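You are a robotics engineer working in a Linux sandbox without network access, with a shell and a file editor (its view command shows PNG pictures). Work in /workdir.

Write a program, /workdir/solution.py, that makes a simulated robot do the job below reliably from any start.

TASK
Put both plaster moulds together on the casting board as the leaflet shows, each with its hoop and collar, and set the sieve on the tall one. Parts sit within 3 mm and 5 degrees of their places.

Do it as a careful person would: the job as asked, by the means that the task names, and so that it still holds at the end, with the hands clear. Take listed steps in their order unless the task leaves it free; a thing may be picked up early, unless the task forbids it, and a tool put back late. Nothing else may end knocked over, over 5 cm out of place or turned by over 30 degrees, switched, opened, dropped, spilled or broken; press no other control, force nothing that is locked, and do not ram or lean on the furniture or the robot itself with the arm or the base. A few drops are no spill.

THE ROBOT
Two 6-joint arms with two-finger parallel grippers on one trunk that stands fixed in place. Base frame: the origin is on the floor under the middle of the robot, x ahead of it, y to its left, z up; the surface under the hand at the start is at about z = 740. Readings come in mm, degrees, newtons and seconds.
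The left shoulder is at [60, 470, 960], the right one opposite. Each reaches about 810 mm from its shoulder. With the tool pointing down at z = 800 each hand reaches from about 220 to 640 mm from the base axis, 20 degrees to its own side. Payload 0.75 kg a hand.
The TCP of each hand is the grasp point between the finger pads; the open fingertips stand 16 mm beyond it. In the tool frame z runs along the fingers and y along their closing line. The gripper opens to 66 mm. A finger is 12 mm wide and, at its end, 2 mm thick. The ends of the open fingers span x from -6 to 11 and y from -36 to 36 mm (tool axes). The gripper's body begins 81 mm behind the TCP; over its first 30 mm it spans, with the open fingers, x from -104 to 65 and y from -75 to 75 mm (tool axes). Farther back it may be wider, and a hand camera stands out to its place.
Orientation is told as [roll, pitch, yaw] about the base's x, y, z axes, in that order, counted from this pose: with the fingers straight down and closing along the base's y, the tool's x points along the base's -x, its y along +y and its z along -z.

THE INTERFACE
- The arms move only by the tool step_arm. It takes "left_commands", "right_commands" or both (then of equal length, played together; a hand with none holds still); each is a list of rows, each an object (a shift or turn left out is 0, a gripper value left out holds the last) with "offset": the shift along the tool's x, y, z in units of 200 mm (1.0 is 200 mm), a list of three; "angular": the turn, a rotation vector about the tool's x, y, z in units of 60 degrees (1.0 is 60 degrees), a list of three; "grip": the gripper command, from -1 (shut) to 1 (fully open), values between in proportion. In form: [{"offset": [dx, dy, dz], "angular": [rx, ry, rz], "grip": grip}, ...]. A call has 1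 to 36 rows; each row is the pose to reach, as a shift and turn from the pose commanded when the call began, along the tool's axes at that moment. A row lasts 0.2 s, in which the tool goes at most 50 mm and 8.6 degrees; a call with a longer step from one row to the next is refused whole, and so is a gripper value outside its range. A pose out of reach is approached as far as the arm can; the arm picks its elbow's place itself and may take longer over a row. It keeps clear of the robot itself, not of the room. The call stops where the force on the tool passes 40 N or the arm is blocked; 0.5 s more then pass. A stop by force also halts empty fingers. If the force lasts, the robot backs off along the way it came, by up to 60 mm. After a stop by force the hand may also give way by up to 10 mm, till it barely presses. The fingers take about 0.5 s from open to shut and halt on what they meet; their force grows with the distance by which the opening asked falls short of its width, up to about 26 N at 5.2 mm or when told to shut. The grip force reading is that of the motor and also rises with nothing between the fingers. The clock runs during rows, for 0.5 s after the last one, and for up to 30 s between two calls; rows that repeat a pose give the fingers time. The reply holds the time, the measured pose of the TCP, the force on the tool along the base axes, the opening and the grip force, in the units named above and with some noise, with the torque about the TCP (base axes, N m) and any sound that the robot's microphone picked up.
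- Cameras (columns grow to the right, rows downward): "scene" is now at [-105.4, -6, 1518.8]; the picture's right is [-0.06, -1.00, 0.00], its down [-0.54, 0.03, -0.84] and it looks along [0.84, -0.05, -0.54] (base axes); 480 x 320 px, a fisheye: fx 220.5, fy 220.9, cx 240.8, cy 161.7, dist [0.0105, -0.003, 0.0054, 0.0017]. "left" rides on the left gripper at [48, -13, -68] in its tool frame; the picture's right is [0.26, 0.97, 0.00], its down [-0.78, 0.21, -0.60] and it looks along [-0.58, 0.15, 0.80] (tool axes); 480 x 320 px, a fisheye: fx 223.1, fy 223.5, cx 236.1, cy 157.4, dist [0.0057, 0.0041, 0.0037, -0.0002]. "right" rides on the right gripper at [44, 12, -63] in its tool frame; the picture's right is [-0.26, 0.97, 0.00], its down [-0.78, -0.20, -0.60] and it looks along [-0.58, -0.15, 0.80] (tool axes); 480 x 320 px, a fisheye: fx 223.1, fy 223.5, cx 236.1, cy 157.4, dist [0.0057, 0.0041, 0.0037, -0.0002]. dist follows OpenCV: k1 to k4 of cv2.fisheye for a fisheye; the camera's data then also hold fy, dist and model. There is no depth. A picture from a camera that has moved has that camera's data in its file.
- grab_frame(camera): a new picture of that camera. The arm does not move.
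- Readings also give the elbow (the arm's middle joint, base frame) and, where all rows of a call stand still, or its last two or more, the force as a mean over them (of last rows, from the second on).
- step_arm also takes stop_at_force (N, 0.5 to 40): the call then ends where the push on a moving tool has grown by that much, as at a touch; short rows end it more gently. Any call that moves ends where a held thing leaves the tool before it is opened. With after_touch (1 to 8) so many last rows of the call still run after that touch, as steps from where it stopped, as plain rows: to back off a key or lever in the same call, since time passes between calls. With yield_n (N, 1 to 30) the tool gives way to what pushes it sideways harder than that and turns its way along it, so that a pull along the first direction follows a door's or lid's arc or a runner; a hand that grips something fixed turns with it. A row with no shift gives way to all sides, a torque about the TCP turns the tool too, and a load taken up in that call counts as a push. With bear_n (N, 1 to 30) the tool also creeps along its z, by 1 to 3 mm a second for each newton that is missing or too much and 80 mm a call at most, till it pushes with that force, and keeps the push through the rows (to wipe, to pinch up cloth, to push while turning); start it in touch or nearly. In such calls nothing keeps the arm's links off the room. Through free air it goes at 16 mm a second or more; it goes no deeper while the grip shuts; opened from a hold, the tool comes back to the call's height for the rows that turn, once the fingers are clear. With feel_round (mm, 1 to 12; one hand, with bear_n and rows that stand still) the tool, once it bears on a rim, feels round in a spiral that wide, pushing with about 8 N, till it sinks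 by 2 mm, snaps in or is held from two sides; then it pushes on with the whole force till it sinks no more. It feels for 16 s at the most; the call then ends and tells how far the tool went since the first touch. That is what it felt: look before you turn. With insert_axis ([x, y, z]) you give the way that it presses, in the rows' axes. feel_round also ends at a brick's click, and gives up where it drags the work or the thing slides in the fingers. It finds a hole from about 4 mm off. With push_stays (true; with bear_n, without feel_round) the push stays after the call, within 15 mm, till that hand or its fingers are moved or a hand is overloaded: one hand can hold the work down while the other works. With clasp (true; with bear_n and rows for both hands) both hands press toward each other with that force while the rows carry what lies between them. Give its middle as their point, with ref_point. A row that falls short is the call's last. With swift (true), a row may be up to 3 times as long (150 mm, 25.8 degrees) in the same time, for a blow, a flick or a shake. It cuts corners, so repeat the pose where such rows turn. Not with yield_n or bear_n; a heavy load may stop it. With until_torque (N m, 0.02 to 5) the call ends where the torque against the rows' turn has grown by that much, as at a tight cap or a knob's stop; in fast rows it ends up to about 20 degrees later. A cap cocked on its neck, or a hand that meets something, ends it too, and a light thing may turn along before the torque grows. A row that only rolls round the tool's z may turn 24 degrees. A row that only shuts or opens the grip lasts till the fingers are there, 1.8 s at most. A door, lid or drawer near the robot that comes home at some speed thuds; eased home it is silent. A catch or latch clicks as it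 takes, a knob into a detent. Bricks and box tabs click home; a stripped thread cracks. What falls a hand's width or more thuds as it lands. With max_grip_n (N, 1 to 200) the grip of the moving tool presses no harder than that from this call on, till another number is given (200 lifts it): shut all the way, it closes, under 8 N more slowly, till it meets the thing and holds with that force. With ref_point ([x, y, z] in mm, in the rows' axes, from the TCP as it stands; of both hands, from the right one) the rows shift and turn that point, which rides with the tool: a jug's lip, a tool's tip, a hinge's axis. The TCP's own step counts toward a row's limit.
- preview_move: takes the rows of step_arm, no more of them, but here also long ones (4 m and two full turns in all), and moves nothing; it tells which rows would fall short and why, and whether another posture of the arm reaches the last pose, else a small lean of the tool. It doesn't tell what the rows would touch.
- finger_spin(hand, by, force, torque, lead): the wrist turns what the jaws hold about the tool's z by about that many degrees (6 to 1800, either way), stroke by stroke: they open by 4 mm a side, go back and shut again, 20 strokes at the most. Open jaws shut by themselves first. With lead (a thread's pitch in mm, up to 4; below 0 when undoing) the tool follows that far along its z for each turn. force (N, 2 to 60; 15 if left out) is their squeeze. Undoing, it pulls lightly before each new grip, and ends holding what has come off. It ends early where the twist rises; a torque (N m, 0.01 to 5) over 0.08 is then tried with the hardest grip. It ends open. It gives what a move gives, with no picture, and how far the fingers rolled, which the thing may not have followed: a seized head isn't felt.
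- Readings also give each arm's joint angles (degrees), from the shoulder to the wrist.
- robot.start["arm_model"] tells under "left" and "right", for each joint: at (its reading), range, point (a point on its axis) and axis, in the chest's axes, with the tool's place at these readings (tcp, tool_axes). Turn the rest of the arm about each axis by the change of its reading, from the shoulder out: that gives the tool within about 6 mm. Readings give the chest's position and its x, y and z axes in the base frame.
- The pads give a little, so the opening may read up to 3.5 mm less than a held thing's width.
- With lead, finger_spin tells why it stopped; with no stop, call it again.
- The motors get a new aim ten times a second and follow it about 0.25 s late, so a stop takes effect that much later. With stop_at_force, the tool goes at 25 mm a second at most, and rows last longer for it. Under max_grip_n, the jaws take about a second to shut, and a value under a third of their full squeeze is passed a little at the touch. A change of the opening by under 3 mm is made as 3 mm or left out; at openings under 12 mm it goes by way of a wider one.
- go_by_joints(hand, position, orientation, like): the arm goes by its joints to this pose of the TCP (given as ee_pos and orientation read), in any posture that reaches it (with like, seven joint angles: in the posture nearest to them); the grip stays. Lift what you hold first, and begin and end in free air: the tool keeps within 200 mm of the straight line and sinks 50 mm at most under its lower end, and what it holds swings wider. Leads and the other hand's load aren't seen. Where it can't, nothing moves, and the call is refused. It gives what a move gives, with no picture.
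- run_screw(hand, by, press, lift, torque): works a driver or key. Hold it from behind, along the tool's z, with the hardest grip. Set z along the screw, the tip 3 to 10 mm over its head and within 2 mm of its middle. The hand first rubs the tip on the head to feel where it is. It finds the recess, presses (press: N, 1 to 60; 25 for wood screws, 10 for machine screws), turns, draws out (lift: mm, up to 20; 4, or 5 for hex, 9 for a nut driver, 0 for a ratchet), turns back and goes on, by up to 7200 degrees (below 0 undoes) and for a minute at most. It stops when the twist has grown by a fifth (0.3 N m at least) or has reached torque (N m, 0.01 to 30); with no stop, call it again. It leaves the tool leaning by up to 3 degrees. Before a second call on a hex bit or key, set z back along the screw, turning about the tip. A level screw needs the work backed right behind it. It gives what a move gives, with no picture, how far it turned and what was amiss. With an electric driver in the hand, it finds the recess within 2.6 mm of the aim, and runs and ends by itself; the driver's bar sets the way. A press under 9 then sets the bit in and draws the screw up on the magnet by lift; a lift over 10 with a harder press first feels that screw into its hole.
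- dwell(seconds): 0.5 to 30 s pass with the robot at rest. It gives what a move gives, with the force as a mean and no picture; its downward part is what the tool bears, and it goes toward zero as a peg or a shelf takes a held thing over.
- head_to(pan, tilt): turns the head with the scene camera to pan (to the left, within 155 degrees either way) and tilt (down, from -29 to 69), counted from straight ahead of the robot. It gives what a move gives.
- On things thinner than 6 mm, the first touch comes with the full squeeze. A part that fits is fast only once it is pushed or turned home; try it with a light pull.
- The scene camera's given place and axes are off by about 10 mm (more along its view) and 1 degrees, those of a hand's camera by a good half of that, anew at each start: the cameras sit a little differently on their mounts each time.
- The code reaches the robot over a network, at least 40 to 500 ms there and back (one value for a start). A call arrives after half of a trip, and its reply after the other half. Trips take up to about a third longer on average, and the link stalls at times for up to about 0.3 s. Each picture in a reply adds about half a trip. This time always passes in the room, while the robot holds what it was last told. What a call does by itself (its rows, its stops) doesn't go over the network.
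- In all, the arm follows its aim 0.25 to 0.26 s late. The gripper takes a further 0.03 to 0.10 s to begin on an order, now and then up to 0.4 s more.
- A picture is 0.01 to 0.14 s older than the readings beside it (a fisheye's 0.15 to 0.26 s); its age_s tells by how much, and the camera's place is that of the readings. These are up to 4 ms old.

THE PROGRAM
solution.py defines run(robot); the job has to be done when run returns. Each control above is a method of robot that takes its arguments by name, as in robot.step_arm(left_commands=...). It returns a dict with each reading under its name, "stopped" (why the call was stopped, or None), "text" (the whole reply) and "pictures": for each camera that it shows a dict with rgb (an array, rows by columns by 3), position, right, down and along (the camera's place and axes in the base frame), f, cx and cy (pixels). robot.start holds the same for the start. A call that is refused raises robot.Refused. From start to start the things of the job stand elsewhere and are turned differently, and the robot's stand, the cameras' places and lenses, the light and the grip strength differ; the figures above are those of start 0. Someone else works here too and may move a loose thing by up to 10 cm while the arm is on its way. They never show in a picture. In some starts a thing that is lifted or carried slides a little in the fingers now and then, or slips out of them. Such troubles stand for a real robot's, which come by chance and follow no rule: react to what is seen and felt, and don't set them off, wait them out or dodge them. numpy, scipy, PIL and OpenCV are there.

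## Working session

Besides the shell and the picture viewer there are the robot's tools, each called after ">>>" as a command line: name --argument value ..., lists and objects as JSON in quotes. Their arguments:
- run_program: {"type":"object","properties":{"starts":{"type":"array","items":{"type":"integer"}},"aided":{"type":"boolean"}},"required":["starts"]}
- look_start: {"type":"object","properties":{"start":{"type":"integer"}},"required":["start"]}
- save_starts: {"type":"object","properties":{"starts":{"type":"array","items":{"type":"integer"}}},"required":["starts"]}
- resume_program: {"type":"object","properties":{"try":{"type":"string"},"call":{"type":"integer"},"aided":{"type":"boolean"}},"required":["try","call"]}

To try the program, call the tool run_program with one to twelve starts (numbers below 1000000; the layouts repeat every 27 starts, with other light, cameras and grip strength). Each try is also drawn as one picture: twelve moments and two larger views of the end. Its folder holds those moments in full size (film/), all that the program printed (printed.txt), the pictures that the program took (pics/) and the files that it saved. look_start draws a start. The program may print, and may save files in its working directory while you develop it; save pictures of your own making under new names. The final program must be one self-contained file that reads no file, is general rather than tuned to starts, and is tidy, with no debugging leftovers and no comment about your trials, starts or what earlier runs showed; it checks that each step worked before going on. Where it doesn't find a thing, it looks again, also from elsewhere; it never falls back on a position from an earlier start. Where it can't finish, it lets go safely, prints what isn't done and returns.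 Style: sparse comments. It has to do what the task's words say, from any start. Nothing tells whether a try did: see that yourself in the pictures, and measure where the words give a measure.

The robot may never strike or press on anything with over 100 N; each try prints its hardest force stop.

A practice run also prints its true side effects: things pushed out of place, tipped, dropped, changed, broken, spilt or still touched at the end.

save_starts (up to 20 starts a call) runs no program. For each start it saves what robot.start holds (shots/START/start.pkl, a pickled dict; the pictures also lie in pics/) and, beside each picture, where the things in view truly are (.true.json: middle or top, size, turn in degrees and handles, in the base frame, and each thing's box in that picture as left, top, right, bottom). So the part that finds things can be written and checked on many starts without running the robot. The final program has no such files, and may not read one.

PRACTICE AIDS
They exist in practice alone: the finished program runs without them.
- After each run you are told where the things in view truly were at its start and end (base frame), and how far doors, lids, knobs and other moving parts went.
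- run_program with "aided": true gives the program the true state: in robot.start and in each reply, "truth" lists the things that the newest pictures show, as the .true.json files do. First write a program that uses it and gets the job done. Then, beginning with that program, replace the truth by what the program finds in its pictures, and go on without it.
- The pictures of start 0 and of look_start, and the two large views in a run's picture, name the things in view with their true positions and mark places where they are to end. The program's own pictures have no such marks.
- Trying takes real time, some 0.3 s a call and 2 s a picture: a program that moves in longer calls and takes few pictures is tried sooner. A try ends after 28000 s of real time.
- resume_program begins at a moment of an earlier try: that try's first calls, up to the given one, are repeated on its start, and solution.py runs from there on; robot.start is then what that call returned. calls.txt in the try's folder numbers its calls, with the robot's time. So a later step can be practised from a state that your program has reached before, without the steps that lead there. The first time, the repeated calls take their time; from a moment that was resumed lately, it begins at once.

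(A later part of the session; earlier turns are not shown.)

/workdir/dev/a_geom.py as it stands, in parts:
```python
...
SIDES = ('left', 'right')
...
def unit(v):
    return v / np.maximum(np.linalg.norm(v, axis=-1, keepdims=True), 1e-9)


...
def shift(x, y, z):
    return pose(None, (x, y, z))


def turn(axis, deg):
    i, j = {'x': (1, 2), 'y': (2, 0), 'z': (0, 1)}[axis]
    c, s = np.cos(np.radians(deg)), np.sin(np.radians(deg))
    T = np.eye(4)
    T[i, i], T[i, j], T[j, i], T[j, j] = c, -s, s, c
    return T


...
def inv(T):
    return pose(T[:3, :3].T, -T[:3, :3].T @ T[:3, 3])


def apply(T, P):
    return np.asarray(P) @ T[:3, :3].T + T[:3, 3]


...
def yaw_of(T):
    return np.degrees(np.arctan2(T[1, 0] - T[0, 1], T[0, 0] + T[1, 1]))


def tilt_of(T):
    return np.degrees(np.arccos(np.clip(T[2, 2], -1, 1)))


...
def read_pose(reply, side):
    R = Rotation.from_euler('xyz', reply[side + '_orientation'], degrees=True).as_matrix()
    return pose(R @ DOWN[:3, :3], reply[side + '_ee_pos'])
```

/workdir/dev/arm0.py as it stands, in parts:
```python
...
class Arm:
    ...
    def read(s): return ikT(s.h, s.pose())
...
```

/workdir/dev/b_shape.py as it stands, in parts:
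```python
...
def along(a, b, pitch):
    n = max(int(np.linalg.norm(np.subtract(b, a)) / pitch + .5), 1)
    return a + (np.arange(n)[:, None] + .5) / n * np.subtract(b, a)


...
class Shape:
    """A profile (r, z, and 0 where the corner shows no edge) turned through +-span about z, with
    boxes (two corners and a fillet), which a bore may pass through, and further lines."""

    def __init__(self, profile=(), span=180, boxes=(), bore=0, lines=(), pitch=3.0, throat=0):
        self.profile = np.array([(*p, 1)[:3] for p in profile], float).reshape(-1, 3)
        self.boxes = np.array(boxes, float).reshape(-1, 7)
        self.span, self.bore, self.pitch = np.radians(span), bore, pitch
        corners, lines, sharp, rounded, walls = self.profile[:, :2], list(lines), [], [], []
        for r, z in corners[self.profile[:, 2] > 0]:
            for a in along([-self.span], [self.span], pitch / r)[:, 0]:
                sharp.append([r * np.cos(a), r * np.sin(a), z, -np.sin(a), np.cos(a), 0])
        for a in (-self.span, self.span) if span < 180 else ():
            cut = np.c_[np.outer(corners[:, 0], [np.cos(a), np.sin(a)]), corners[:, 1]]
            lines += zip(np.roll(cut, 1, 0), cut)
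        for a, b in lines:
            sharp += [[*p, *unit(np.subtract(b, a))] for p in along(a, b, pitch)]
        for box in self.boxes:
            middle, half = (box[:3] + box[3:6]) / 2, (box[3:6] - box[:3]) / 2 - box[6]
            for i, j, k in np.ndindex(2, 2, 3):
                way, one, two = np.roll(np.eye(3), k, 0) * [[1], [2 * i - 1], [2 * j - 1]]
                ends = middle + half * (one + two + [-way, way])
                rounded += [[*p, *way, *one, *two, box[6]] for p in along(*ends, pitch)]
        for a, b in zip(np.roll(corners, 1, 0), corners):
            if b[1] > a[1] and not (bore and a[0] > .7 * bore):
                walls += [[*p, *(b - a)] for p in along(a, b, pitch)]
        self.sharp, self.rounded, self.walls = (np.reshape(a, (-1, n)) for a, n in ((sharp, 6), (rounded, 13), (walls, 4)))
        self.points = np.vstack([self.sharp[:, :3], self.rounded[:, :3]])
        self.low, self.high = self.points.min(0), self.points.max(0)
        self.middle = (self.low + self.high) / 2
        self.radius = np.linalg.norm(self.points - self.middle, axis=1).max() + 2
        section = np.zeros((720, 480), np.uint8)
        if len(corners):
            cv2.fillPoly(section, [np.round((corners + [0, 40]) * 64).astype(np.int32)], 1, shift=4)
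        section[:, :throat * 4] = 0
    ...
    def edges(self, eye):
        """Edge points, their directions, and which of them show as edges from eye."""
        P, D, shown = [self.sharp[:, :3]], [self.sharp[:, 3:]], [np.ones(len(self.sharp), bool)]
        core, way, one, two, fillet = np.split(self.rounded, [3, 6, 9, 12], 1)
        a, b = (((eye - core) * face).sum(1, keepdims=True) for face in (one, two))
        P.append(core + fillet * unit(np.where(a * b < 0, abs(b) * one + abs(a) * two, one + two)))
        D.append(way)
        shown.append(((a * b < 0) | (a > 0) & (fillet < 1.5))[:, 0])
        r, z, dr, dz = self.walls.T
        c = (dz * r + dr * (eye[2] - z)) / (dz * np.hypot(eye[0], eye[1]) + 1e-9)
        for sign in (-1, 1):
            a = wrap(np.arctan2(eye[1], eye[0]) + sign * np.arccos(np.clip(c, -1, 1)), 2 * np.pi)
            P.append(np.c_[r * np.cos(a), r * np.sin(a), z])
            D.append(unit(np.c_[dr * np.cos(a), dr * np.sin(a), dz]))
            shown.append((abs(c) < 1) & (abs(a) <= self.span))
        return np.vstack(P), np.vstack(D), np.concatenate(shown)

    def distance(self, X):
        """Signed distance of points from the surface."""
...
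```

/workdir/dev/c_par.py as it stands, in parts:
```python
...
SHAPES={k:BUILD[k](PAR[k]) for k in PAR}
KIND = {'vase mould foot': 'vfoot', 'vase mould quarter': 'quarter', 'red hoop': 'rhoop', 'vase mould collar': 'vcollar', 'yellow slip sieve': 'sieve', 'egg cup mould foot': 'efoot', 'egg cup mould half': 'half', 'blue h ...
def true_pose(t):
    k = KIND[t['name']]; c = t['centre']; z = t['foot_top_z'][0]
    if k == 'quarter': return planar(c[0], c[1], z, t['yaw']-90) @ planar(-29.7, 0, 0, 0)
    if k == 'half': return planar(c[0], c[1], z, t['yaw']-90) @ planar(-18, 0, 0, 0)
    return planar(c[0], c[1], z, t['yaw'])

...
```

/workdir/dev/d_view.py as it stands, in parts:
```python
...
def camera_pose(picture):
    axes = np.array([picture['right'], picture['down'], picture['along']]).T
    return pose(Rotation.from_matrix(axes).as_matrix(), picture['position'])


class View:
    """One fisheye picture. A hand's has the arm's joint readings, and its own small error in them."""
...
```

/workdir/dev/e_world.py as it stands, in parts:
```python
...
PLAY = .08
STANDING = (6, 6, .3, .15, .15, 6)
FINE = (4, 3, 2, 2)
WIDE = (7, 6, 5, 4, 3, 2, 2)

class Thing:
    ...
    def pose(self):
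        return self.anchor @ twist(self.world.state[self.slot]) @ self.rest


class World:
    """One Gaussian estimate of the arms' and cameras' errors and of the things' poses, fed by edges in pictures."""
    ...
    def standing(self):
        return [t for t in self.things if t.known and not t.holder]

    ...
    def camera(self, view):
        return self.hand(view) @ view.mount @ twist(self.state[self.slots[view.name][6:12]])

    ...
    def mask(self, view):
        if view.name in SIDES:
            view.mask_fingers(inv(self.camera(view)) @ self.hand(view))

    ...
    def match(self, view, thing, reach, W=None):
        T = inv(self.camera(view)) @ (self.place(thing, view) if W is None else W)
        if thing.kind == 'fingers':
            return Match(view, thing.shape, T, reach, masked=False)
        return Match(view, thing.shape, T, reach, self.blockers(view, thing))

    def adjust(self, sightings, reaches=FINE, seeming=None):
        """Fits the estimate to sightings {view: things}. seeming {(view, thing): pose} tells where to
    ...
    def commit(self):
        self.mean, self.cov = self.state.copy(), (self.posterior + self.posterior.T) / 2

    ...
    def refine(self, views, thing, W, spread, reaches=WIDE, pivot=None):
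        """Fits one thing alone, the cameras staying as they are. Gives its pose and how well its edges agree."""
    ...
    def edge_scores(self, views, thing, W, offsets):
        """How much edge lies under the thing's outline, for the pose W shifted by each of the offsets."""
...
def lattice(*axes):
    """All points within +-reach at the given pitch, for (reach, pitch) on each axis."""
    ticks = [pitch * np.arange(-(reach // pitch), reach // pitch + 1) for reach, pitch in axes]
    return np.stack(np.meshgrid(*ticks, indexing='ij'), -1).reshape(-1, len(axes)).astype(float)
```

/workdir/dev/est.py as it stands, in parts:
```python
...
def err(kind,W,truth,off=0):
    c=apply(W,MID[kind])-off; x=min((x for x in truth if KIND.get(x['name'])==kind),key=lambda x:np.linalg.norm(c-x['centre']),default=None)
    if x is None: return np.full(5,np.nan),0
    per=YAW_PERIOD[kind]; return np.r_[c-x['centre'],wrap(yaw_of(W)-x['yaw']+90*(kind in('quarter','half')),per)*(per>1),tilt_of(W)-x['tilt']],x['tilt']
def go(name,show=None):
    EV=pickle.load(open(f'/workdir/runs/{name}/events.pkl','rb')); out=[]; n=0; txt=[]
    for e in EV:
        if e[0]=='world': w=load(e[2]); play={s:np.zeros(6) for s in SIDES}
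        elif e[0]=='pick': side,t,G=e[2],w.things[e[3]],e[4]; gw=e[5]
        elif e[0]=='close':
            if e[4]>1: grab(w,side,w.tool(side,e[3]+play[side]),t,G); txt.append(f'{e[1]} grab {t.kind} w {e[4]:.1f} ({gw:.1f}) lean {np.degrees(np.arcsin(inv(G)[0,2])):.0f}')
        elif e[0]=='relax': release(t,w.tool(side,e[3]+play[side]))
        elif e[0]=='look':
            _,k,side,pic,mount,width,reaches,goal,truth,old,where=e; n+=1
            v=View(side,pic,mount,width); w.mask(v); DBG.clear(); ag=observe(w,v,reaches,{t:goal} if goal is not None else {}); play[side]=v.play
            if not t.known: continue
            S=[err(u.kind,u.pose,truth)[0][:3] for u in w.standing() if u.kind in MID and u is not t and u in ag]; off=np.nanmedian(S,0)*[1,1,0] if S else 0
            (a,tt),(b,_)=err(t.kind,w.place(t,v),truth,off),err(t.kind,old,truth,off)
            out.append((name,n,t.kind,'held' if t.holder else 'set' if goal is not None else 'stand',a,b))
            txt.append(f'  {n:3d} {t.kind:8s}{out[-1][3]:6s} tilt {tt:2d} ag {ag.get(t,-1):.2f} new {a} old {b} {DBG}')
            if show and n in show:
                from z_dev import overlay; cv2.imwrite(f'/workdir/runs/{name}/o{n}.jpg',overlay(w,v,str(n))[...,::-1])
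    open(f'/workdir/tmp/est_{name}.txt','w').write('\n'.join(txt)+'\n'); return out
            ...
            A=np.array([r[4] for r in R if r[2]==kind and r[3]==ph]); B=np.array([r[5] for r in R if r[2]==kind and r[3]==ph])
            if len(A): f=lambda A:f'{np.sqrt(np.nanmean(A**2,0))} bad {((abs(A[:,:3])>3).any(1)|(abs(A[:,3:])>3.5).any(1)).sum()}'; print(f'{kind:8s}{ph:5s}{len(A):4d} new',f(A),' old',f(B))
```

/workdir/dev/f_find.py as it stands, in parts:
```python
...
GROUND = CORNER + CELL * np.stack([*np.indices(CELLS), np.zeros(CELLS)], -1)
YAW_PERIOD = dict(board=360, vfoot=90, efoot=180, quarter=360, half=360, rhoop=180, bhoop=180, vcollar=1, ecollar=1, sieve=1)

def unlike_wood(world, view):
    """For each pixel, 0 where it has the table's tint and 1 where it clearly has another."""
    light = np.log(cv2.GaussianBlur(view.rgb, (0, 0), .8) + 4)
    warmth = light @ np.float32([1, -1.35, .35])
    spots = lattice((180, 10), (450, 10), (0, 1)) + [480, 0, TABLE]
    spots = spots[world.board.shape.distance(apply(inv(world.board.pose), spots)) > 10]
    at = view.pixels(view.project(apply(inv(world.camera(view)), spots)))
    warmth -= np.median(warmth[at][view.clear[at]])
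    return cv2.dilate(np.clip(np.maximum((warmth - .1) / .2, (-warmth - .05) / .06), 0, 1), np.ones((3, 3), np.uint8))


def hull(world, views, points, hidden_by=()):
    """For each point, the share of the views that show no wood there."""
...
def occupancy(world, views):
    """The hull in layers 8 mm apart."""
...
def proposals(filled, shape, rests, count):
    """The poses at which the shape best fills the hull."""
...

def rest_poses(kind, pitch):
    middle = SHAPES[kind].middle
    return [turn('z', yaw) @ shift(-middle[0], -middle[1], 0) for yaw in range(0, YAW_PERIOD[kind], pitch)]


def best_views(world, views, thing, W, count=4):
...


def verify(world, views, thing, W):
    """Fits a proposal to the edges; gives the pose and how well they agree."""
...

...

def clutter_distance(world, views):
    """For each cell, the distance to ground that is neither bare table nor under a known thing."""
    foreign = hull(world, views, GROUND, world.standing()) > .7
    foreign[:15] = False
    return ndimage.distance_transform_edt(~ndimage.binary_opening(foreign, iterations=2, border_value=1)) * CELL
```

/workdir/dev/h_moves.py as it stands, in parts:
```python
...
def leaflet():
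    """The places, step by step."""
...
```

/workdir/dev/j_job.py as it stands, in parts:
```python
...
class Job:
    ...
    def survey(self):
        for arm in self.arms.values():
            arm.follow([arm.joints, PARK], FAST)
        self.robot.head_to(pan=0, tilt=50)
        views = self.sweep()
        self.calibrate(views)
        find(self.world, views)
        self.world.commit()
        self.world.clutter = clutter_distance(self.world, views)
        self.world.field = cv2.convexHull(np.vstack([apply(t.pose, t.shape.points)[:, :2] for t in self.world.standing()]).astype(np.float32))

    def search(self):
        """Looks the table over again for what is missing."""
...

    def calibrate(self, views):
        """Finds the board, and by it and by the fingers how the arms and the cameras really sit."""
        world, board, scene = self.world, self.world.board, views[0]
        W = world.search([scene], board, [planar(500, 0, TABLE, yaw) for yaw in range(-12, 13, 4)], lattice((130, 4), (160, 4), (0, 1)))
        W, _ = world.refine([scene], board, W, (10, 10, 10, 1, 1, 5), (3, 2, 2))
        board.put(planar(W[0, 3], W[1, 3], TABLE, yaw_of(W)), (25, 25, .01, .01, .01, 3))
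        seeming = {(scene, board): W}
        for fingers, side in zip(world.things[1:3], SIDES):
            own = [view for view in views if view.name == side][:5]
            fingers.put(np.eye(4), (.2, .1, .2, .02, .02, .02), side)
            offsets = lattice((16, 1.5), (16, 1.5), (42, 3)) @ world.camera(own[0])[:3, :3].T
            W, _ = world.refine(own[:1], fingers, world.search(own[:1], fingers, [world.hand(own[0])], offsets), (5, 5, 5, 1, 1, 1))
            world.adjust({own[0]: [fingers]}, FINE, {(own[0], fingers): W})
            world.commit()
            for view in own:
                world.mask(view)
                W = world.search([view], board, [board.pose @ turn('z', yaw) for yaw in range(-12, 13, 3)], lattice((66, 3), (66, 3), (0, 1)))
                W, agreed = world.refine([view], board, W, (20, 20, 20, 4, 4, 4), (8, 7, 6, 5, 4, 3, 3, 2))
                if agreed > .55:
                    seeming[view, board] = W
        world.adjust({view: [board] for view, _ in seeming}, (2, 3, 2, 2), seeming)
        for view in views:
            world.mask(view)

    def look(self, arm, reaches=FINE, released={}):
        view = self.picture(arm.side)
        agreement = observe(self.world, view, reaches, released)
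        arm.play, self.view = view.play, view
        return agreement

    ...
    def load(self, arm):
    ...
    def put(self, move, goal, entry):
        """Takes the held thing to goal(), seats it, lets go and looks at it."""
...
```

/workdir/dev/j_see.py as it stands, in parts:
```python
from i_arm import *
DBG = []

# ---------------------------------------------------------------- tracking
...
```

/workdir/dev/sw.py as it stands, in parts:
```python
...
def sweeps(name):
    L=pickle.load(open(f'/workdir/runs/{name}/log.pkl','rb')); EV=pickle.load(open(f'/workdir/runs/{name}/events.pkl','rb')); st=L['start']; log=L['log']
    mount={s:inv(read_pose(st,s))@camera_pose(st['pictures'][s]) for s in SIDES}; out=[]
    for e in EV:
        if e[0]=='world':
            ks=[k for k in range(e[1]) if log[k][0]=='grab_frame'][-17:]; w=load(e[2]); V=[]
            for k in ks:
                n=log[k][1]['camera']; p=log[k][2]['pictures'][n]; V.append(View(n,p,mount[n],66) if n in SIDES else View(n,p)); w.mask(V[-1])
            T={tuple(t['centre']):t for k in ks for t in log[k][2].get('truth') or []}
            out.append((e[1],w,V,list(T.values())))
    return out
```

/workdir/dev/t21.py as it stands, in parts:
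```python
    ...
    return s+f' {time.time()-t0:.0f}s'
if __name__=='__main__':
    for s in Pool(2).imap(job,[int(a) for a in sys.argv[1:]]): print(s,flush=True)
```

View /workdir/tmp/a.png

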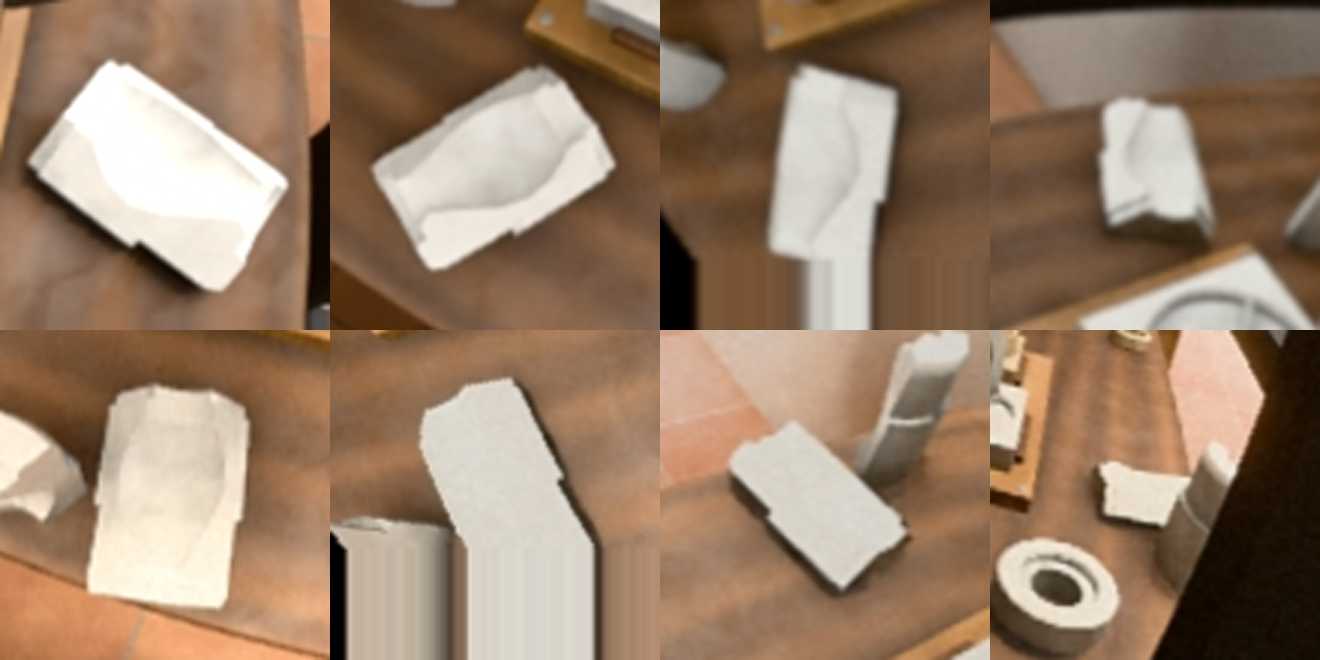

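```bash
cd /workdir/dev; cat > t32.py <<'E'
from sw import *
for name in ('023_start33','023_start42'):
    k,w,V,T=sweeps(name)[0]; t=[t for t in w.things if not t.known][0]
    P=[true_pose(x) for x in T if KIND.get(x['name'])==t.kind]; W=max(P,key=lambda W:min(np.linalg.norm(W[:3,3]-u.pose[:3,3]) for u in w.standing()))
    filled=occupancy(w,V); print(name,apply(W,t.shape.middle),yaw_of(W),[round(w.match(v,t,2,W).seen) for v in V])
    for other in w.standing():
        if other is not w.board: filled[other.shape.distance(apply(inv(other.pose), GROUND + [0, 0, 12])) < 3] = 0
    W2,a=w.refine(best_views(w,V,t,W),t,W,STANDING); print(' from truth',a,apply(W2,t.shape.middle),yaw_of(W2))
    for s,U in proposals(filled,t.shape,rest_poses(t.kind,15),3):
        U2,a=verify(w,V,t,U); print('  ',round(s,2),apply(U,t.shape.middle),round(yaw_of(U)),'->',round(a,2),apply(U2,t.shape.middle),round(yaw_of(U2)))
    cv2.imwrite(f'/workdir/tmp/{name}.png',cv2.resize((filled[...,[1,5,9]]*255).astype(np.uint8)[::-1,::-1],None,fx=3,fy=3,interpolation=0))
cv2.imwrite('/workdir/tmp/a.png',np.vstack([cv2.imread(f'/workdir/tmp/{n}.png') for n in ('023_start33','023_start42')]))
E
python3 t32.py
```

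```text
023_start33 [441.  329.9 793.2] 61.0 [48, 145, 0, 0, 47, 108, 37, 0, 71, 0, 86, 0, 0, 0, 0, 0, 57]
 from truth 0.7264506121195223 [443.  328.1 793.1] 60.658362908996594
   0.56 [448.  332.  793.2] -120 -> 0.73 [443.  328.1 793.1] 61
   0.56 [836.  540.  793.2] 15 -> 0.3 [840.4 550.1 793.2] -157
   0.47 [848.  688.  793.2] 180 -> 0.11 [841.  694.3 793.2] -75
023_start42 [388.  470.9 793.2] 96.99999999999999 [48, 59, 0, 0, 36, 0, 134, 0, 30, 0, 55, 0, 0, 0, 0, 0, 35]
 from truth 0.7434265482019433 [389.9 472.  793. ] 96.75463293273285
   0.52 [372.  464.  793.2] 150 -> 0.45 [382.2 470.1 793.1] 114
   0.51 [404.  476.  793.2] -30 -> 0.54 [391.8 472.3 793.2] 92
   0.5 [428.  324.  793.2] -150 -> 0.44 [427.7 323.  793.1] -30
```

View /workdir/tmp/a.png

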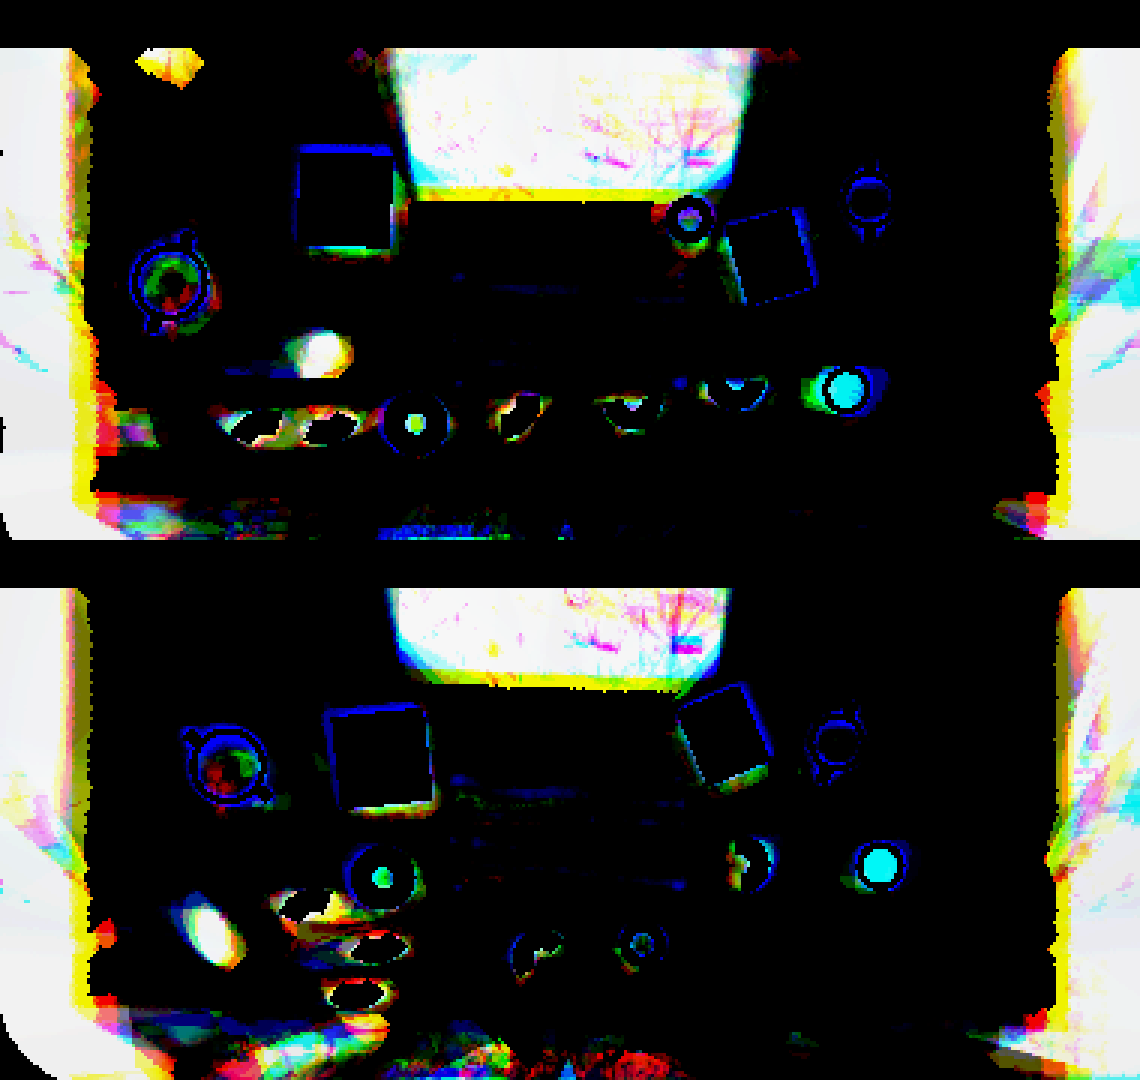

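```bash
cd /workdir/dev; python3 - <<'E'
s=open('e_world.py').read()
s=s.replace("STANDING = (6, 6, .3, .15, .15, 6)\n","STANDING = (6, 6, .3, .15, .15, 6)\nFALLEN = (6, 6, 3, 6, 6, 6)\n")
open('e_world.py','w').write(s)

s=open('f_find.py').read()
a=s.index('def rest_poses'); b=s.index('def clutter_distance')
s=s[:a]+'''def upright(kind):
    middle = SHAPES[kind].middle
    return shift(-middle[0], -middle[1], 0)


def lying(kind, roll):
    """The part on its side, its top toward +x, rolled about its axis from having its back down."""
    T = turn('y', 90) @ turn('z', roll)
    points = apply(T, SHAPES[kind].points)
    return shift(*-(points.min(0) + points.max(0))[:2] / 2, -points[:, 2].min()) @ T


def turned(W, middle, period, pitch):
    return [shift(*middle) @ turn('z', yaw) @ shift(*-np.array(middle)) @ W for yaw in range(0, period, pitch)]


def best_views(world, views, thing, W, count=4):
    return sorted(views, key=lambda view: -world.match(view, thing, 2, W).seen)[:count]


def verify(world, views, thing, W, spread):
    """Fits a proposal to the edges; gives the pose and how well they agree."""
    views, offsets = best_views(world, views, thing, W), lattice((14, 2), (14, 2), (0, 1))
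    poses = turned(W, apply(W, thing.shape.middle), YAW_PERIOD[thing.kind] if tilt_of(W) < 45 else 360, 8)
    scores = np.array([world.edge_scores(views[:3], thing, T, offsets) for T in poses])
    best = scores.max(1)
    peaks = [k for k in np.argsort(-best) if best[k] >= max(best[k - 1], best[(k + 1) % len(best)])][:3]
    fits = [world.refine(views, thing, shift(*offsets[scores[k].argmax()]) @ poses[k], spread, (4, 3, 3, 2, 2)) for k in peaks]
    return max(fits, key=lambda fit: fit[1])


def overlap(a, A, b, B):
    """How deep shape a at A reaches into shape b at B."""
    return -b.distance(apply(inv(B) @ A, a.solid[:600])).min()


def in_sight(world, view, reach=480):
    eye = world.camera(view)[:3, 3]
    return [t for t in world.standing() if view.name == 'scene' or np.linalg.norm(t.pose[:3, 3] - eye) < reach]


def find(world, views, fallen):
    """Looks in the views for all things whose place isn't known, the surest first; with fallen, also for toppled ones."""
    for needed in (.8, .72, .65, .6):
        missing = [t for t in world.things if not t.known]
        if not missing:
            return
        filled, candidates = occupancy(world, views), []
        for other in world.standing():
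            if other is not world.board:
                filled[other.shape.distance(apply(inv(other.pose), GROUND + [0, 0, 12])) < 3] = 0
        for kind, thing in {t.kind: t for t in missing}.items():
            rests = [(upright(kind), YAW_PERIOD[kind])] + [(lying(kind, roll), 360) for roll in ROLLS.get(kind, ()) if fallen]
            for rest, period in rests:
                for score, W in proposals(filled, thing.shape, turned(rest, (0, 0, 0), period, 15), sum(t.kind == kind for t in missing) + 2):
                    W, agreed = verify(world, views, thing, W, FALLEN if fallen else STANDING)
                    candidates.append((agreed + .3 * score, kind, W))
        for merit, kind, W in sorted(candidates, key=lambda c: -c[0]):
            thing = next((t for t in missing if t.kind == kind and not t.known), None)
            DBG.append((needed, round(merit, 2), kind, apply(W, SHAPES[kind].middle), round(tilt_of(W))))
            if thing and merit > needed and all(overlap(thing.shape, W, t.shape, t.pose) < 4 for t in world.standing()):
                thing.put(W, FALLEN if fallen else STANDING); thing.merit = merit
        world.adjust({view: in_sight(world, view) for view in views})


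def calibrate(world, views):
    """Finds the board, and by it and by the fingers how the arms and the cameras really sit."""
'''+''.join(l[4:] if l.strip() else l for l in (lambda j:j[j.index("        world, board, scene = self.world"):j.index('    def look(')])(open('j_job.py').read()).splitlines(True)).replace("world, board, scene = self.world, self.world.board, views[0]","board, scene = world.board, views[0]")+'\n'+s[b:]
s=s.replace("\n\ndef unlike_wood","ROLLS = dict(quarter=(0, 135, 180, 225), half=(0, 180))\nDBG = []\n\n\ndef unlike_wood")
s=s.replace("""    foreign = hull(world, views, GROUND, world.standing()) > .7
    foreign[:15] = False
""","""    foreign = hull(world, views, GROUND, world.standing()) > .7
    foreign[:15] = False
""")
open('f_find.py','w').write(s)
j=open('j_job.py').read(); j=j[:j.index('    def calibrate(')]+j[j.index('    def look('):]; j=j.replace('self.calibrate(views)','calibrate(self.world, views)'); open('j_job.py','w').write(j)
s=open('j_see.py').read().replace("DBG = []\n",""); open('j_see.py','w').write(s)
E
sed -n '/^def calibrate/,/^def clutter/p' f_find.py | head -8
cat > t33.py <<'E'
from sw import *
import glob
KINDS=['board','fingers','fingers']+[p.kind for s in leaflet() for p in s]
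def first(name):
    L=pickle.load(open(f'/workdir/runs/{name}/log.pkl','rb')); st=L['start']; log=L['log']; mount={s:inv(read_pose(st,s))@camera_pose(st['pictures'][s]) for s in SIDES}
    G=[(k['camera'],r) for n,k,r in log if n=='grab_frame'][:17]; w=World(KINDS)
    V=[View(n,r['pictures'][n],mount[n],66) if n in SIDES else View(n,r['pictures'][n]) for n,r in G]; [w.mask(v) for v in V]
    return w,V,list({tuple(t['centre']):t for n,r in G for t in r.get('truth') or []}.values())
def report(name,w,T,things,t0):
    s=f'{name} {time.time()-t0:.0f}s '
    for t in things:
        if not t.known: s+=f' MISS {t.kind}'; continue
        e,tt=err(t.kind,t.pose,T); bad=abs(e[:3]).max()>6 or abs(e[4])>6 or tt<20 and abs(e[3])>6
        s+=f' {t.kind[:2]}{t.merit:.2f}'+(f' {"BAD" if bad else ""}{e}' if bad or tt>20 else '')
    fal=[d for d in DBG if min(np.linalg.norm(d[3]-x['centre'])+99*(KIND.get(x['name'])!=d[2])+abs(d[4]-x['tilt'])/4 for x in T)>14]
    return s+' | best false '+str(sorted([(float(d[1]),d[2],d[4]) for d in fal])[-2:])
def go(a):
    DBG.clear(); t0=time.time()
    if ':' in a:
        name,i=a.split(':'); k,w,V,T=sweeps(name)[int(i)]; miss=[t for t in w.things if not t.known]; find(w,V,True); return report(a,w,T,miss,t0)
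    w,V,T=first(a); calibrate(w,V); find(w,V,False); w.commit(); pickle.dump((w,[v.play for v in V]),open(f'/workdir/tmp/w_{a}.pkl','wb')); return report(a,w,T,w.things[3:],t0)
if __name__=='__main__':
    from multiprocessing import Pool
    for s in Pool(2).imap(go,sys.argv[1:]): print(s,flush=True)
E
export OMP_NUM_THREADS=1 OPENBLAS_NUM_THREADS=1; time python3 t33.py 023_start37:1 023_start38:2 023_start30:1 023_start{30,33,34,37,38,42,46,49} 020_start23
```

```text
def calibrate(world, views):
    """Finds the board, and by it and by the fingers how the arms and the cameras really sit."""
    board, scene = world.board, views[0]
    W = world.search([scene], board, [planar(500, 0, TABLE, yaw) for yaw in range(-12, 13, 4)], lattice((130, 4), (160, 4), (0, 1)))
    W, _ = world.refine([scene], board, W, (10, 10, 10, 1, 1, 5), (3, 2, 2))
    board.put(planar(W[0, 3], W[1, 3], TABLE, yaw_of(W)), (25, 25, .01, .01, .01, 3))
    seeming = {(scene, board): W}
    for fingers, side in zip(world.things[1:3], SIDES):
023_start37:1 35s  qu0.78 [-0.9  2.3 -0.3 -0.2 -0.1] | best false [(0.69, 'quarter', 88), (0.69, 'quarter', 93)]
023_start38:2 51s  qu0.70 [ 0.1 -2.1  0.4 -0.9 -0.4] | best false [(0.75, 'quarter', 90), (0.77, 'quarter', 93)]
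023_start30:1 60s  MISS quarter | best false [(0.77, 'quarter', 92), (0.77, 'quarter', 92)]
023_start30 25s  vf0.84 ef0.93 ha0.94 ha0.86 qu0.91 qu0.90 qu0.87 qu0.82 bh0.96 rh0.77 ec0.86 vc0.84 si0.91 | best false [(0.53, 'ecollar', 0), (0.58, 'sieve', 0)]
023_start33 24s  vf0.81 ef0.80 ha0.92 ha0.87 qu0.96 qu0.88 qu0.80 qu0.85 bh0.89 rh0.85 ec0.89 vc0.86 si0.99 | best false [(0.53, 'quarter', 0), (0.56, 'efoot', 0)]
023_start34 29s  vf0.76 ef0.81 ha0.88 ha0.78 qu0.90 qu0.84 qu0.79 qu0.76 bh0.81 BAD[9.6 2.2 0.1 0.6 0.1] rh0.74 ec0.80 vc0.85 si0.83 BAD[ 6.2 -0.  -0.1  0.   0. ] | best false [(0.52, 'vcollar', 0), (0.56, 'ecollar', 0)]
023_start37 35s  vf0.89 ef0.75 ha0.72 ha0.70 qu0.91 qu0.88 qu0.78 qu0.74 bh0.79 rh0.90 ec0.84 vc0.87 si0.85 | best false [(0.53, 'half', 0), (0.56, 'half', 0)]
023_start38 33s  vf0.83 ef0.86 ha0.91 ha0.91 qu0.91 qu0.91 qu0.88 qu0.87 bh0.92 rh0.71 ec0.83 vc0.85 si0.95 | best false [(0.51, 'half', 0), (0.57, 'ecollar', 0)]
023_start42 21s  vf0.83 ef0.91 ha0.91 ha0.89 qu1.00 qu1.00 qu0.90 qu0.88 bh0.95 rh0.84 ec0.90 vc0.90 si0.95 | best false [(0.56, 'efoot', 0), (0.58, 'efoot', 0)]
023_start46 30s  vf0.79 ef0.85 ha0.91 ha0.88 qu0.81 qu0.83 qu0.80 qu0.77 bh1.00 rh0.73 ec0.91 vc0.83 si0.93 | best false [(0.5, 'quarter', 0), (0.52, 'vcollar', 0)]
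023_start49 30s  vf0.81 ef0.84 ha0.93 ha0.89 qu0.90 qu0.85 qu0.81 qu0.85 bh0.89 rh0.78 BAD[  2.1  -0.2  -0.7 -11.4   0.1] ec0.86 vc0.81 si0.88 | best false [(0.55, 'quarter', 0), (0.56, 'half', 0)]
020_start23 26s  vf0.85 ef0.76 ha0.91 ha0.82 qu0.92 qu0.88 qu0.85 qu0.87 bh0.90 rh0.92 ec0.87 vc0.91 si0.96 | best false [(0.52, 'quarter', 0), (0.57, 'efoot', 0)]
real	3m33.095s
user	6m28.611s
sys	0m7.904s
```

```bash
cd /workdir/dev
python3 - <<'E'
import re,glob,collections
A=collections.defaultdict(list)
for d in sorted(glob.glob('/workdir/runs/02[034]_*/printed.txt')):
    low=[]
    for l in open(d):
        m=re.search(r'look(\d+) (.*) play',l)
        if m:
            for k,v in re.findall(r'(\w+\*?):([\d.]+)',m.group(2)):
                A[k].append(float(v))
                if float(v)<.4: low.append(f'{m.group(1)}:{k}{v[1:]}')
    print(d.split('/')[3],' '.join(low))
import numpy as np
for k,v in sorted(A.items()): print(k,len(v),np.percentile(v,[1,5,50]).round(2),end='; ')
E
```

```text
020_start23 14:ha.00 36:qu.12 55:ha.38 61:ha.23 62:ec.39 71:rh.27 72:rh.36 73:qu.35 73:rh.29 74:rh.31
020_start3 26:ha.35 44:qu.20 45:qu.09 50:qu.05 50:qu.23 51:qu.24
023_start30 42:qu*.33 43:qu*.30 44:qu*.33 45:qu*.33 46:qu*.23
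023_start33 51:qu*.26 52:qu*.34 53:qu*.36 53:qu.12 54:qu.02 55:qu.08 56:qu.02 57:qu.05 58:qu.09 59:qu.10 60:qu.03 61:qu.22 67:qu.32 68:qu.14 69:qu.23
023_start34 26:ha.39 53:qu.17
023_start37 10:ha.37
023_start38 2:vf.10 45:qu*.33 63:qu*.39 74:qu*.33 75:vf.32 75:qu.23
023_start42 
023_start46 2:vf.05 6:qu.35 8:qu.39 9:qu.30 23:qu.33 24:qu.29 55:qu.27 56:qu.23 57:qu.18 58:qu.18 59:qu.22 60:qu.22 61:qu.22 62:qu.23 63:qu.24 64:qu.22 65:qu.21 66:qu.32 68:qu*.32 69:qu*.32 70:qu*.31 71:qu*.32 72:qu*.32 78:qu.31 92:ha.21 93:ha.35 96:ha.39
023_start49 46:qu.23 47:qu.33 48:qu.36 53:qu.29 54:qu.26 64:qu.38 65:qu.10 86:qu.26 88:vf.37 89:vf.18 92:vf.39 93:vf.13 101:ha.38 108:qu.19 109:qu.24 110:qu.21 118:vc.38
024_start30 44:rh.30 98:rh.38
024_start33 
024_start34 
024_start49 
bh 54 [0.59 0.62 0.78]; bh* 41 [0.59 0.61 0.7 ]; bo 614 [0.57 0.66 0.86]; ec 126 [0.53 0.57 0.72]; ec* 8 [0.42 0.42 0.42]; ef 330 [0.54 0.65 0.78]; ef* 43 [0.63 0.64 0.71]; ha 501 [0.37 0.49 0.72]; ha* 89 [0.43 0.46 0.58]; qu 1129 [0.13 0.41 0.7 ]; qu* 377 [0.32 0.45 0.7 ]; rh 207 [0.3  0.44 0.58]; rh* 22 [0.65 0.67 0.72]; si 56 [0.72 0.76 0.88]; si* 8 [0.71 0.71 0.72]; vc 267 [0.53 0.59 0.69]; vc* 10 [0.47 0.47 0.54]; vf 632 [0.41 0.58 0.75]; vf* 41 [0.56 0.58 0.64]; 
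```

```bash
cd /workdir/dev; python3 show.py 023_start46 57 023_start49 109 023_start33 56 023_start49 89
```

```text
(no output)
```

View /workdir/tmp/a.png

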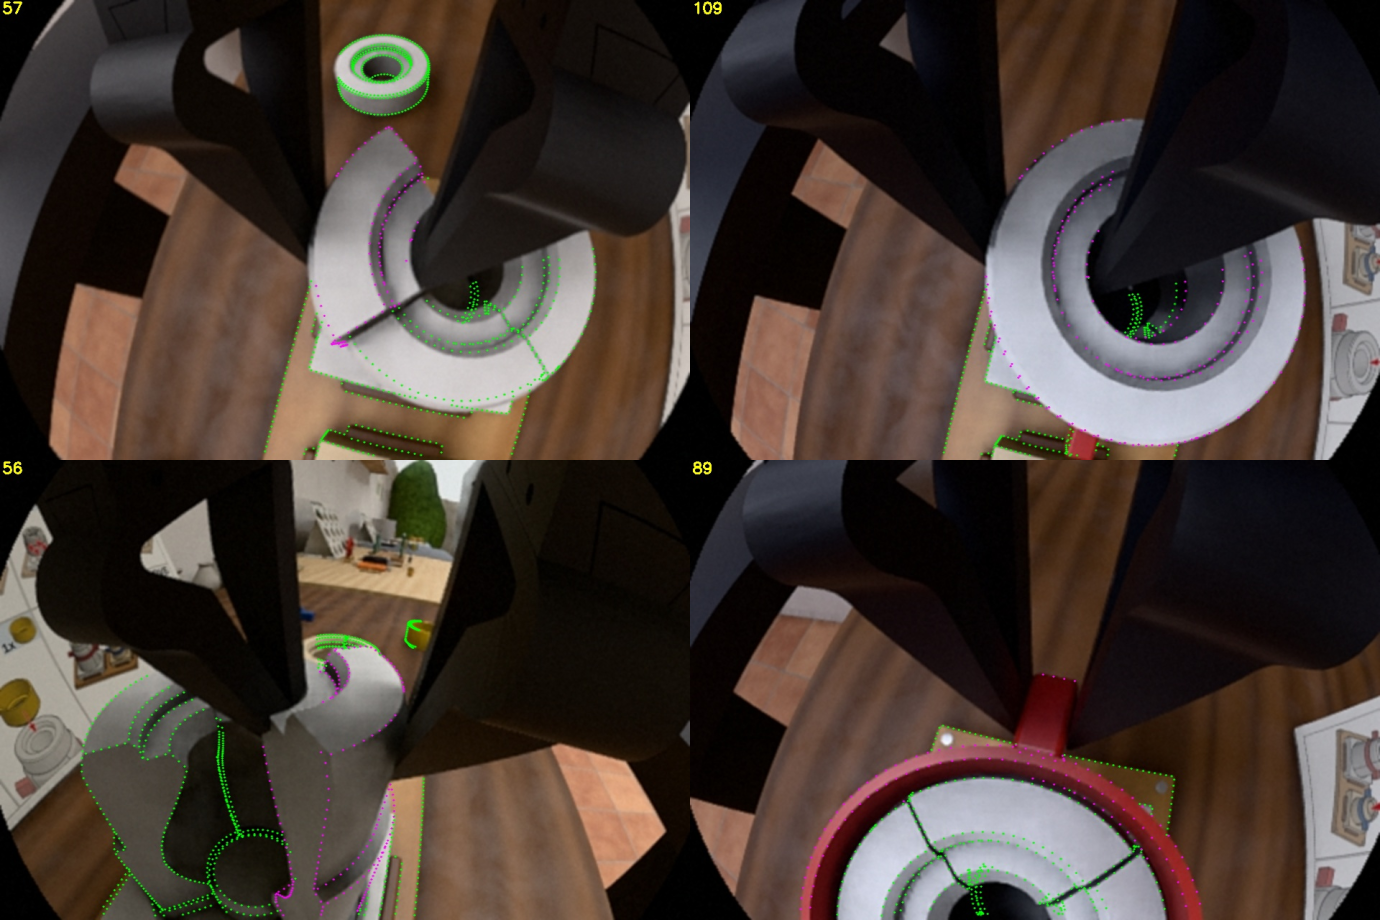

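```bash
cd /workdir/dev; python3 - <<'E'
s=open('b_shape.py').read()
s=s.replace('''"""A profile (r, z, and 0 where the corner shows no edge) turned''','''"""A profile (r, z, and 0 where the corner shows only as an outline) turned''')
s=s.replace('''        for r, z in corners[self.profile[:, 2] > 0]:
            for a in along([-self.span], [self.span], pitch / r)[:, 0]:
                sharp.append([r * np.cos(a), r * np.sin(a), z, -np.sin(a), np.cos(a), 0])
''','''        faces = unit(np.roll(corners, -1, 0) - corners)[:, ::-1] * [1, -1]
        for (r, z, crisp), before, after in zip(self.profile, np.roll(faces, 1, 0), faces):
            for a in along([-self.span], [self.span], pitch / r)[:, 0] if r else ():
                spin, way = np.array([[np.cos(a), np.sin(a), 0], [0, 0, 1]]), (-np.sin(a), np.cos(a), 0)
                if crisp:
                    sharp.append([*(r, z) @ spin, *way])
                elif before[0] * after[1] > before[1] * after[0]:
                    rounded.append([*(r, z) @ spin, *way, *before @ spin, *after @ spin, 0, 0])
''')
s=s.replace("*one, *two, box[6]] for p","*one, *two, box[6], box[6] < 1.5] for p").replace("(rounded, 13)","(rounded, 14)")
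s=s.replace("core, way, one, two, fillet = np.split(self.rounded, [3, 6, 9, 12], 1)","core, way, one, two, fillet, crisp = np.split(self.rounded, [3, 6, 9, 12, 13], 1)")
s=s.replace("(a > 0) & (fillet < 1.5))","(a > 0) & (crisp > 0))")
open('b_shape.py','w').write(s)
s=open('est.py').read()
s=s.replace("out.append((name,n,t.kind,'held' if t.holder else 'set' if goal is not None else 'stand',a,b))","out.append((name,n,t.kind,'held' if t.holder else 'set' if goal is not None else 'stand',a,b,ag.get(t,np.nan)))")
s=s.replace("' old',f(B))","' ag',np.nanpercentile([100*r[6] for r in R if r[2]==kind and r[3]==ph],[10,50]))")
s=s.replace("            if not t.known: continue\n","            if not t.known or name.endswith('38') and n>72: continue\n")
open('est.py','w').write(s)
E
cat off2.py; cat par3.json | head -c 600; export OMP_NUM_THREADS=1 OPENBLAS_NUM_THREADS=1; python3 est.py 023_start{30,33,34,37,38,46,49}
```

```text
from off import *
import c_par, e_world
def sight(w,views,maxd=450):
    return {v:[t for t in w.things if t.known and (t.holder==v.name and v.width>64 and v.id.split('.')[1] in ('1','9') or not t.holder and (v.name=='scene' or np.linalg.norm(t.pose[:3,3]-w.camera(v)[:3,3])<maxd))] for v in views}
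def setup(runs):
    views,truth=load(runs[0]); views=views[:17]; w=World(['board','fingers','fingers']+[k for k,_ in truth]); calibrate(w,views)
    for t,(k,T) in zip(w.things[3:],truth): t.put(T,(.4,.4,.02,.02,.02,.01 if k in('vcollar','ecollar','sieve') else .4))
    seem={}
    for v in views:
        for t in sight(w,[v])[v]:
            if t.holder: continue
            W=w.search([v],t,[t.pose],lattice((21,1.5),(21,1.5),(0,1)) if v.name!='scene' else lattice((36,3),(36,3),(0,1))); W,q=w.refine([v],t,W,(4,4,4,1,1,1),(3,2,2))
            if q>.5: seem[v,t]=W
    S={v:[t for t in w.things if (v,t) in seem] for v in views}
    w.adjust(S,(2,3,2),seem); w.adjust(sight(w,views),(4,3,2))
    for r in runs[1:]:
        views+=[v for v in load(r)[0] if v.name!='scene']
    for v in views: w.mask(v)
    w.adjust(sight(w,views),(3,2))
    for v in views: v.oriented=None
    return w,views
def shape_step(scenes,free,reach):
    names=[(k,n) for k in free for n in free[k]]; Sd={}; NS=len(names)
    for k,n in names:
        for e in (.02,-.02,.004,-.004):
            s=BUILD[k]({**PAR[k],n:PAR[k][n]+e}); o=SHAPES[k]
            if (len(s.sharp),len(s.rounded),len(s.walls))==(len(o.sharp),len(o.rounded),len(o.walls)): Sd[k,n]=(s,e); break
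    HS=np.eye(NS)/.7**2; gS=np.zeros(NS); back=[]; stats={}
    for w,views in scenes:
        n=len(w.state); N=n+NS; H=np.zeros((N,N)); g=np.zeros(N); P=np.linalg.inv(w.cov); H[:n,:n]=P; g[:n]=P@(w.state-w.mean); pl=[]
        for v,ts in sight(w,views).items():
            A=np.zeros((N+6,N+6)); b=np.zeros(N+6); C=w.camera(v); sl=w.camera_slopes(v)
            for t in ts:
                m=w.match(v,t,reach)
                if m.seen<8: continue
                W=w.place(t,v); r,rows=m.misfit(C,W); cam=-rows@sl
                if t.holder: cam[:,:6]=cam[:,12:]=0
                pv=w.hand(v) if t.holder else t.anchor; eye=(inv(W)@C)[:3,3]
                sh=[i for i,a in enumerate(names) if a[0]==t.kind and a in Sd and v.name!='scene']
                Js=[((Sd[names[i]][0].edges(eye)[0][m.index]-m.points)@W[:3,:3].T*rows[:,:3]).sum(1)/Sd[names[i]][1] for i in sh]
                J=np.c_[cam,rows@adjoint(pv@shift(*w.state[t.slot[:3]])),np.array(Js).reshape(-1,len(r)).T,cam[:,:6]]
                ix=np.r_[w.slots[v.name],t.slot,n+np.array(sh,int),N+np.arange(6)]
                A[np.ix_(ix,ix)]+=J.T@(J*m.weights[:,None]); b[ix]+=J.T@(m.weights*r)
                if v.name!='scene': stats.setdefault(t.kind,[]).append(m.agreed/m.seen)
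            K=np.linalg.inv(A[N:,N:]+np.eye(6)/PLAY**2); pull=b[N:]+v.play/PLAY**2
            H+=A[:N,:N]-A[:N,N:]@K@A[N:,:N]; g+=b[:N]-A[:N,N:]@K@pull; pl.append((v,K@pull,K@A[N:,:N]))
        K=np.linalg.inv(H[:n,:n]); HS+=H[n:,n:]-H[n:,:n]@K@H[:n,n:]; gS+=g[n:]-H[n:,:n]@K@g[:n]; back.append((w,K@g[:n],K@H[:n,n:],pl))
    Cov=np.linalg.inv(HS); x=-Cov@gS
    for (k,n),d in zip(names,x): PAR[k][n]+=float(d)
    for k in free: SHAPES[k]=BUILD[k](PAR[k])
    for w,a,B,pl in back:
        st=-a-B@x; w.state+=st
        for v,o,c in pl: v.play=v.play-o-c@np.r_[st,x]
        for t in w.things: t.shape=SHAPES[t.kind]
    print(reach,{k:round(float(np.median(s)),2) for k,s in stats.items()})
    return {a:s for a,s in zip(names,np.sqrt(np.diag(Cov)))}
def report(scenes,SD):
    for k in PAR: print(k,' '.join(f'{n}={PAR[k][n]:.2f}'+(f'({SD[k,n]:.2f})' if SD[k,n]>.15 else '') for n in PAR[k] if (k,n) in SD))
    for w,views in scenes:
        print(views[0].id,untwist(w.things[0].pose)[[0,1,5]])
        for h in SIDES: print('  ',w.state[w.slots[h]],np.std([v.play for v in views if v.name==h],0).mean().round(3))
if __name__=='__main__':
    scenes=[setup(['008_start0','005_start0','007_start0'])]+[setup([r]) for r in RUNS[1:]]
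    free={k:[n for n in PAR[k] if not (k=='vcollar' and n=='H') and n!='f'] for k in PAR}
    for r in (6,5,4,3,3,2,2,2,2): SD=shape_step(scenes,free,r)
    report(scenes,SD); json.dump(PAR,open('par3.json','w')); pickle.dump(scenes,open('../tmp/scenes.pkl','wb'))
{"board": {"a": 79.7, "b": 154.7, "H": 15, "f": 0.0, "w": 4.25, "z0": 16.3, "z1": 24, "g": 2, "yv": 70, "ye": -80, "v": 63.9, "lv": 41.2, "ex": 47.9, "ey": 56.9, "lx": 30, "ly": 36.3}, "vfoot": {"a": 59.1, "b": 59.1, "H": 31.8, "zs": 23.2, "zf": 15.2, "rb": 21.85, "cb": 2.85, "hb": 3.2, "rr": 50.3, "cr": 2.2, "hr": 3.2, "rw": 2.1, "z0": 0.45}, "efoot": {"a": 52.1, "b": 43.1, "H": 31.8, "zs": 23.3, "zf": 15.4, "rb": 13.85, "cb": 2.8, "hb": 3.3, "rr": 37.15, "cr": 2.2, "hr": 3.1, "rw": 1.4, "z0": 0.5}, "quarter": {"rb": 22.3, "R": 49, "z0": 6.4, "zs": 58, "r": 44.4, "zc": 93.6, "rt": 41.55, "H":quarter held  152 new [1.1 0.9 1.  0.8 1.1] bad 7  ag [56.6 71.9]
quarter set    25 new [0.8 0.7 1.1 0.7 0.8] bad 1  ag [60.9 67. ]
half    held   75 new [0.7 0.6 0.6 1.2 0.5] bad 3  ag [49.8 57.5]
half    set    15 new [0.6 0.5 0.5 1.2 0.5] bad 1  ag [52.8 68.9]
vfoot   held   35 new [1.7 1.  0.4 0.4 0.3] bad 4  ag [55.9 59.4]
vfoot   set     7 new [0.5 1.1 0.4 0.4 0.3] bad 0  ag [67.1 73.6]
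efoot   held   35 new [1.4 1.  0.3 0.4 0.3] bad 2  ag [61.9 66.2]
efoot   set     7 new [0.8 0.5 0.8 0.4 0.7] bad 0  ag [68.5 78.3]
rhoop   held   28 new [1.1 0.8 2.3 0.9 2.7] bad 1  ag [67.2 71.7]
rhoop   set     1 new [0.1 0.7 0.3 0.9 0.1] bad 0  ag [72.3 72.3]
bhoop   held   38 new [0.7 0.6 0.6 0.7 1.7] bad 0  ag [61.9 68.5]
bhoop   set     3 new [0.5 0.2 0.5 0.8 2. ] bad 0  ag [78.9 81. ]
vcollar held    5 new [0.9 0.4 0.9 0.  0.6] bad 0  ag [53.8 55.1]
vcollar set     1 new [0.3 0.3 1.5 0.  1. ] bad 0  ag [65.7 65.7]
ecollar held    5 new [0.7 0.6 0.6 0.  0.4] bad 0  ag [42.6 43.6]
ecollar set     1 new [0.3 0.4 2.  0.  1.4] bad 0  ag [58.9 58.9]
sieve   held    5 new [0.5 0.2 0.3 0.  0.6] bad 0  ag [71.3 75.3]
sieve   set     1 new [0.2 0.4 0.1 0.  0.2] bad 0  ag [88.7 88.7]
```

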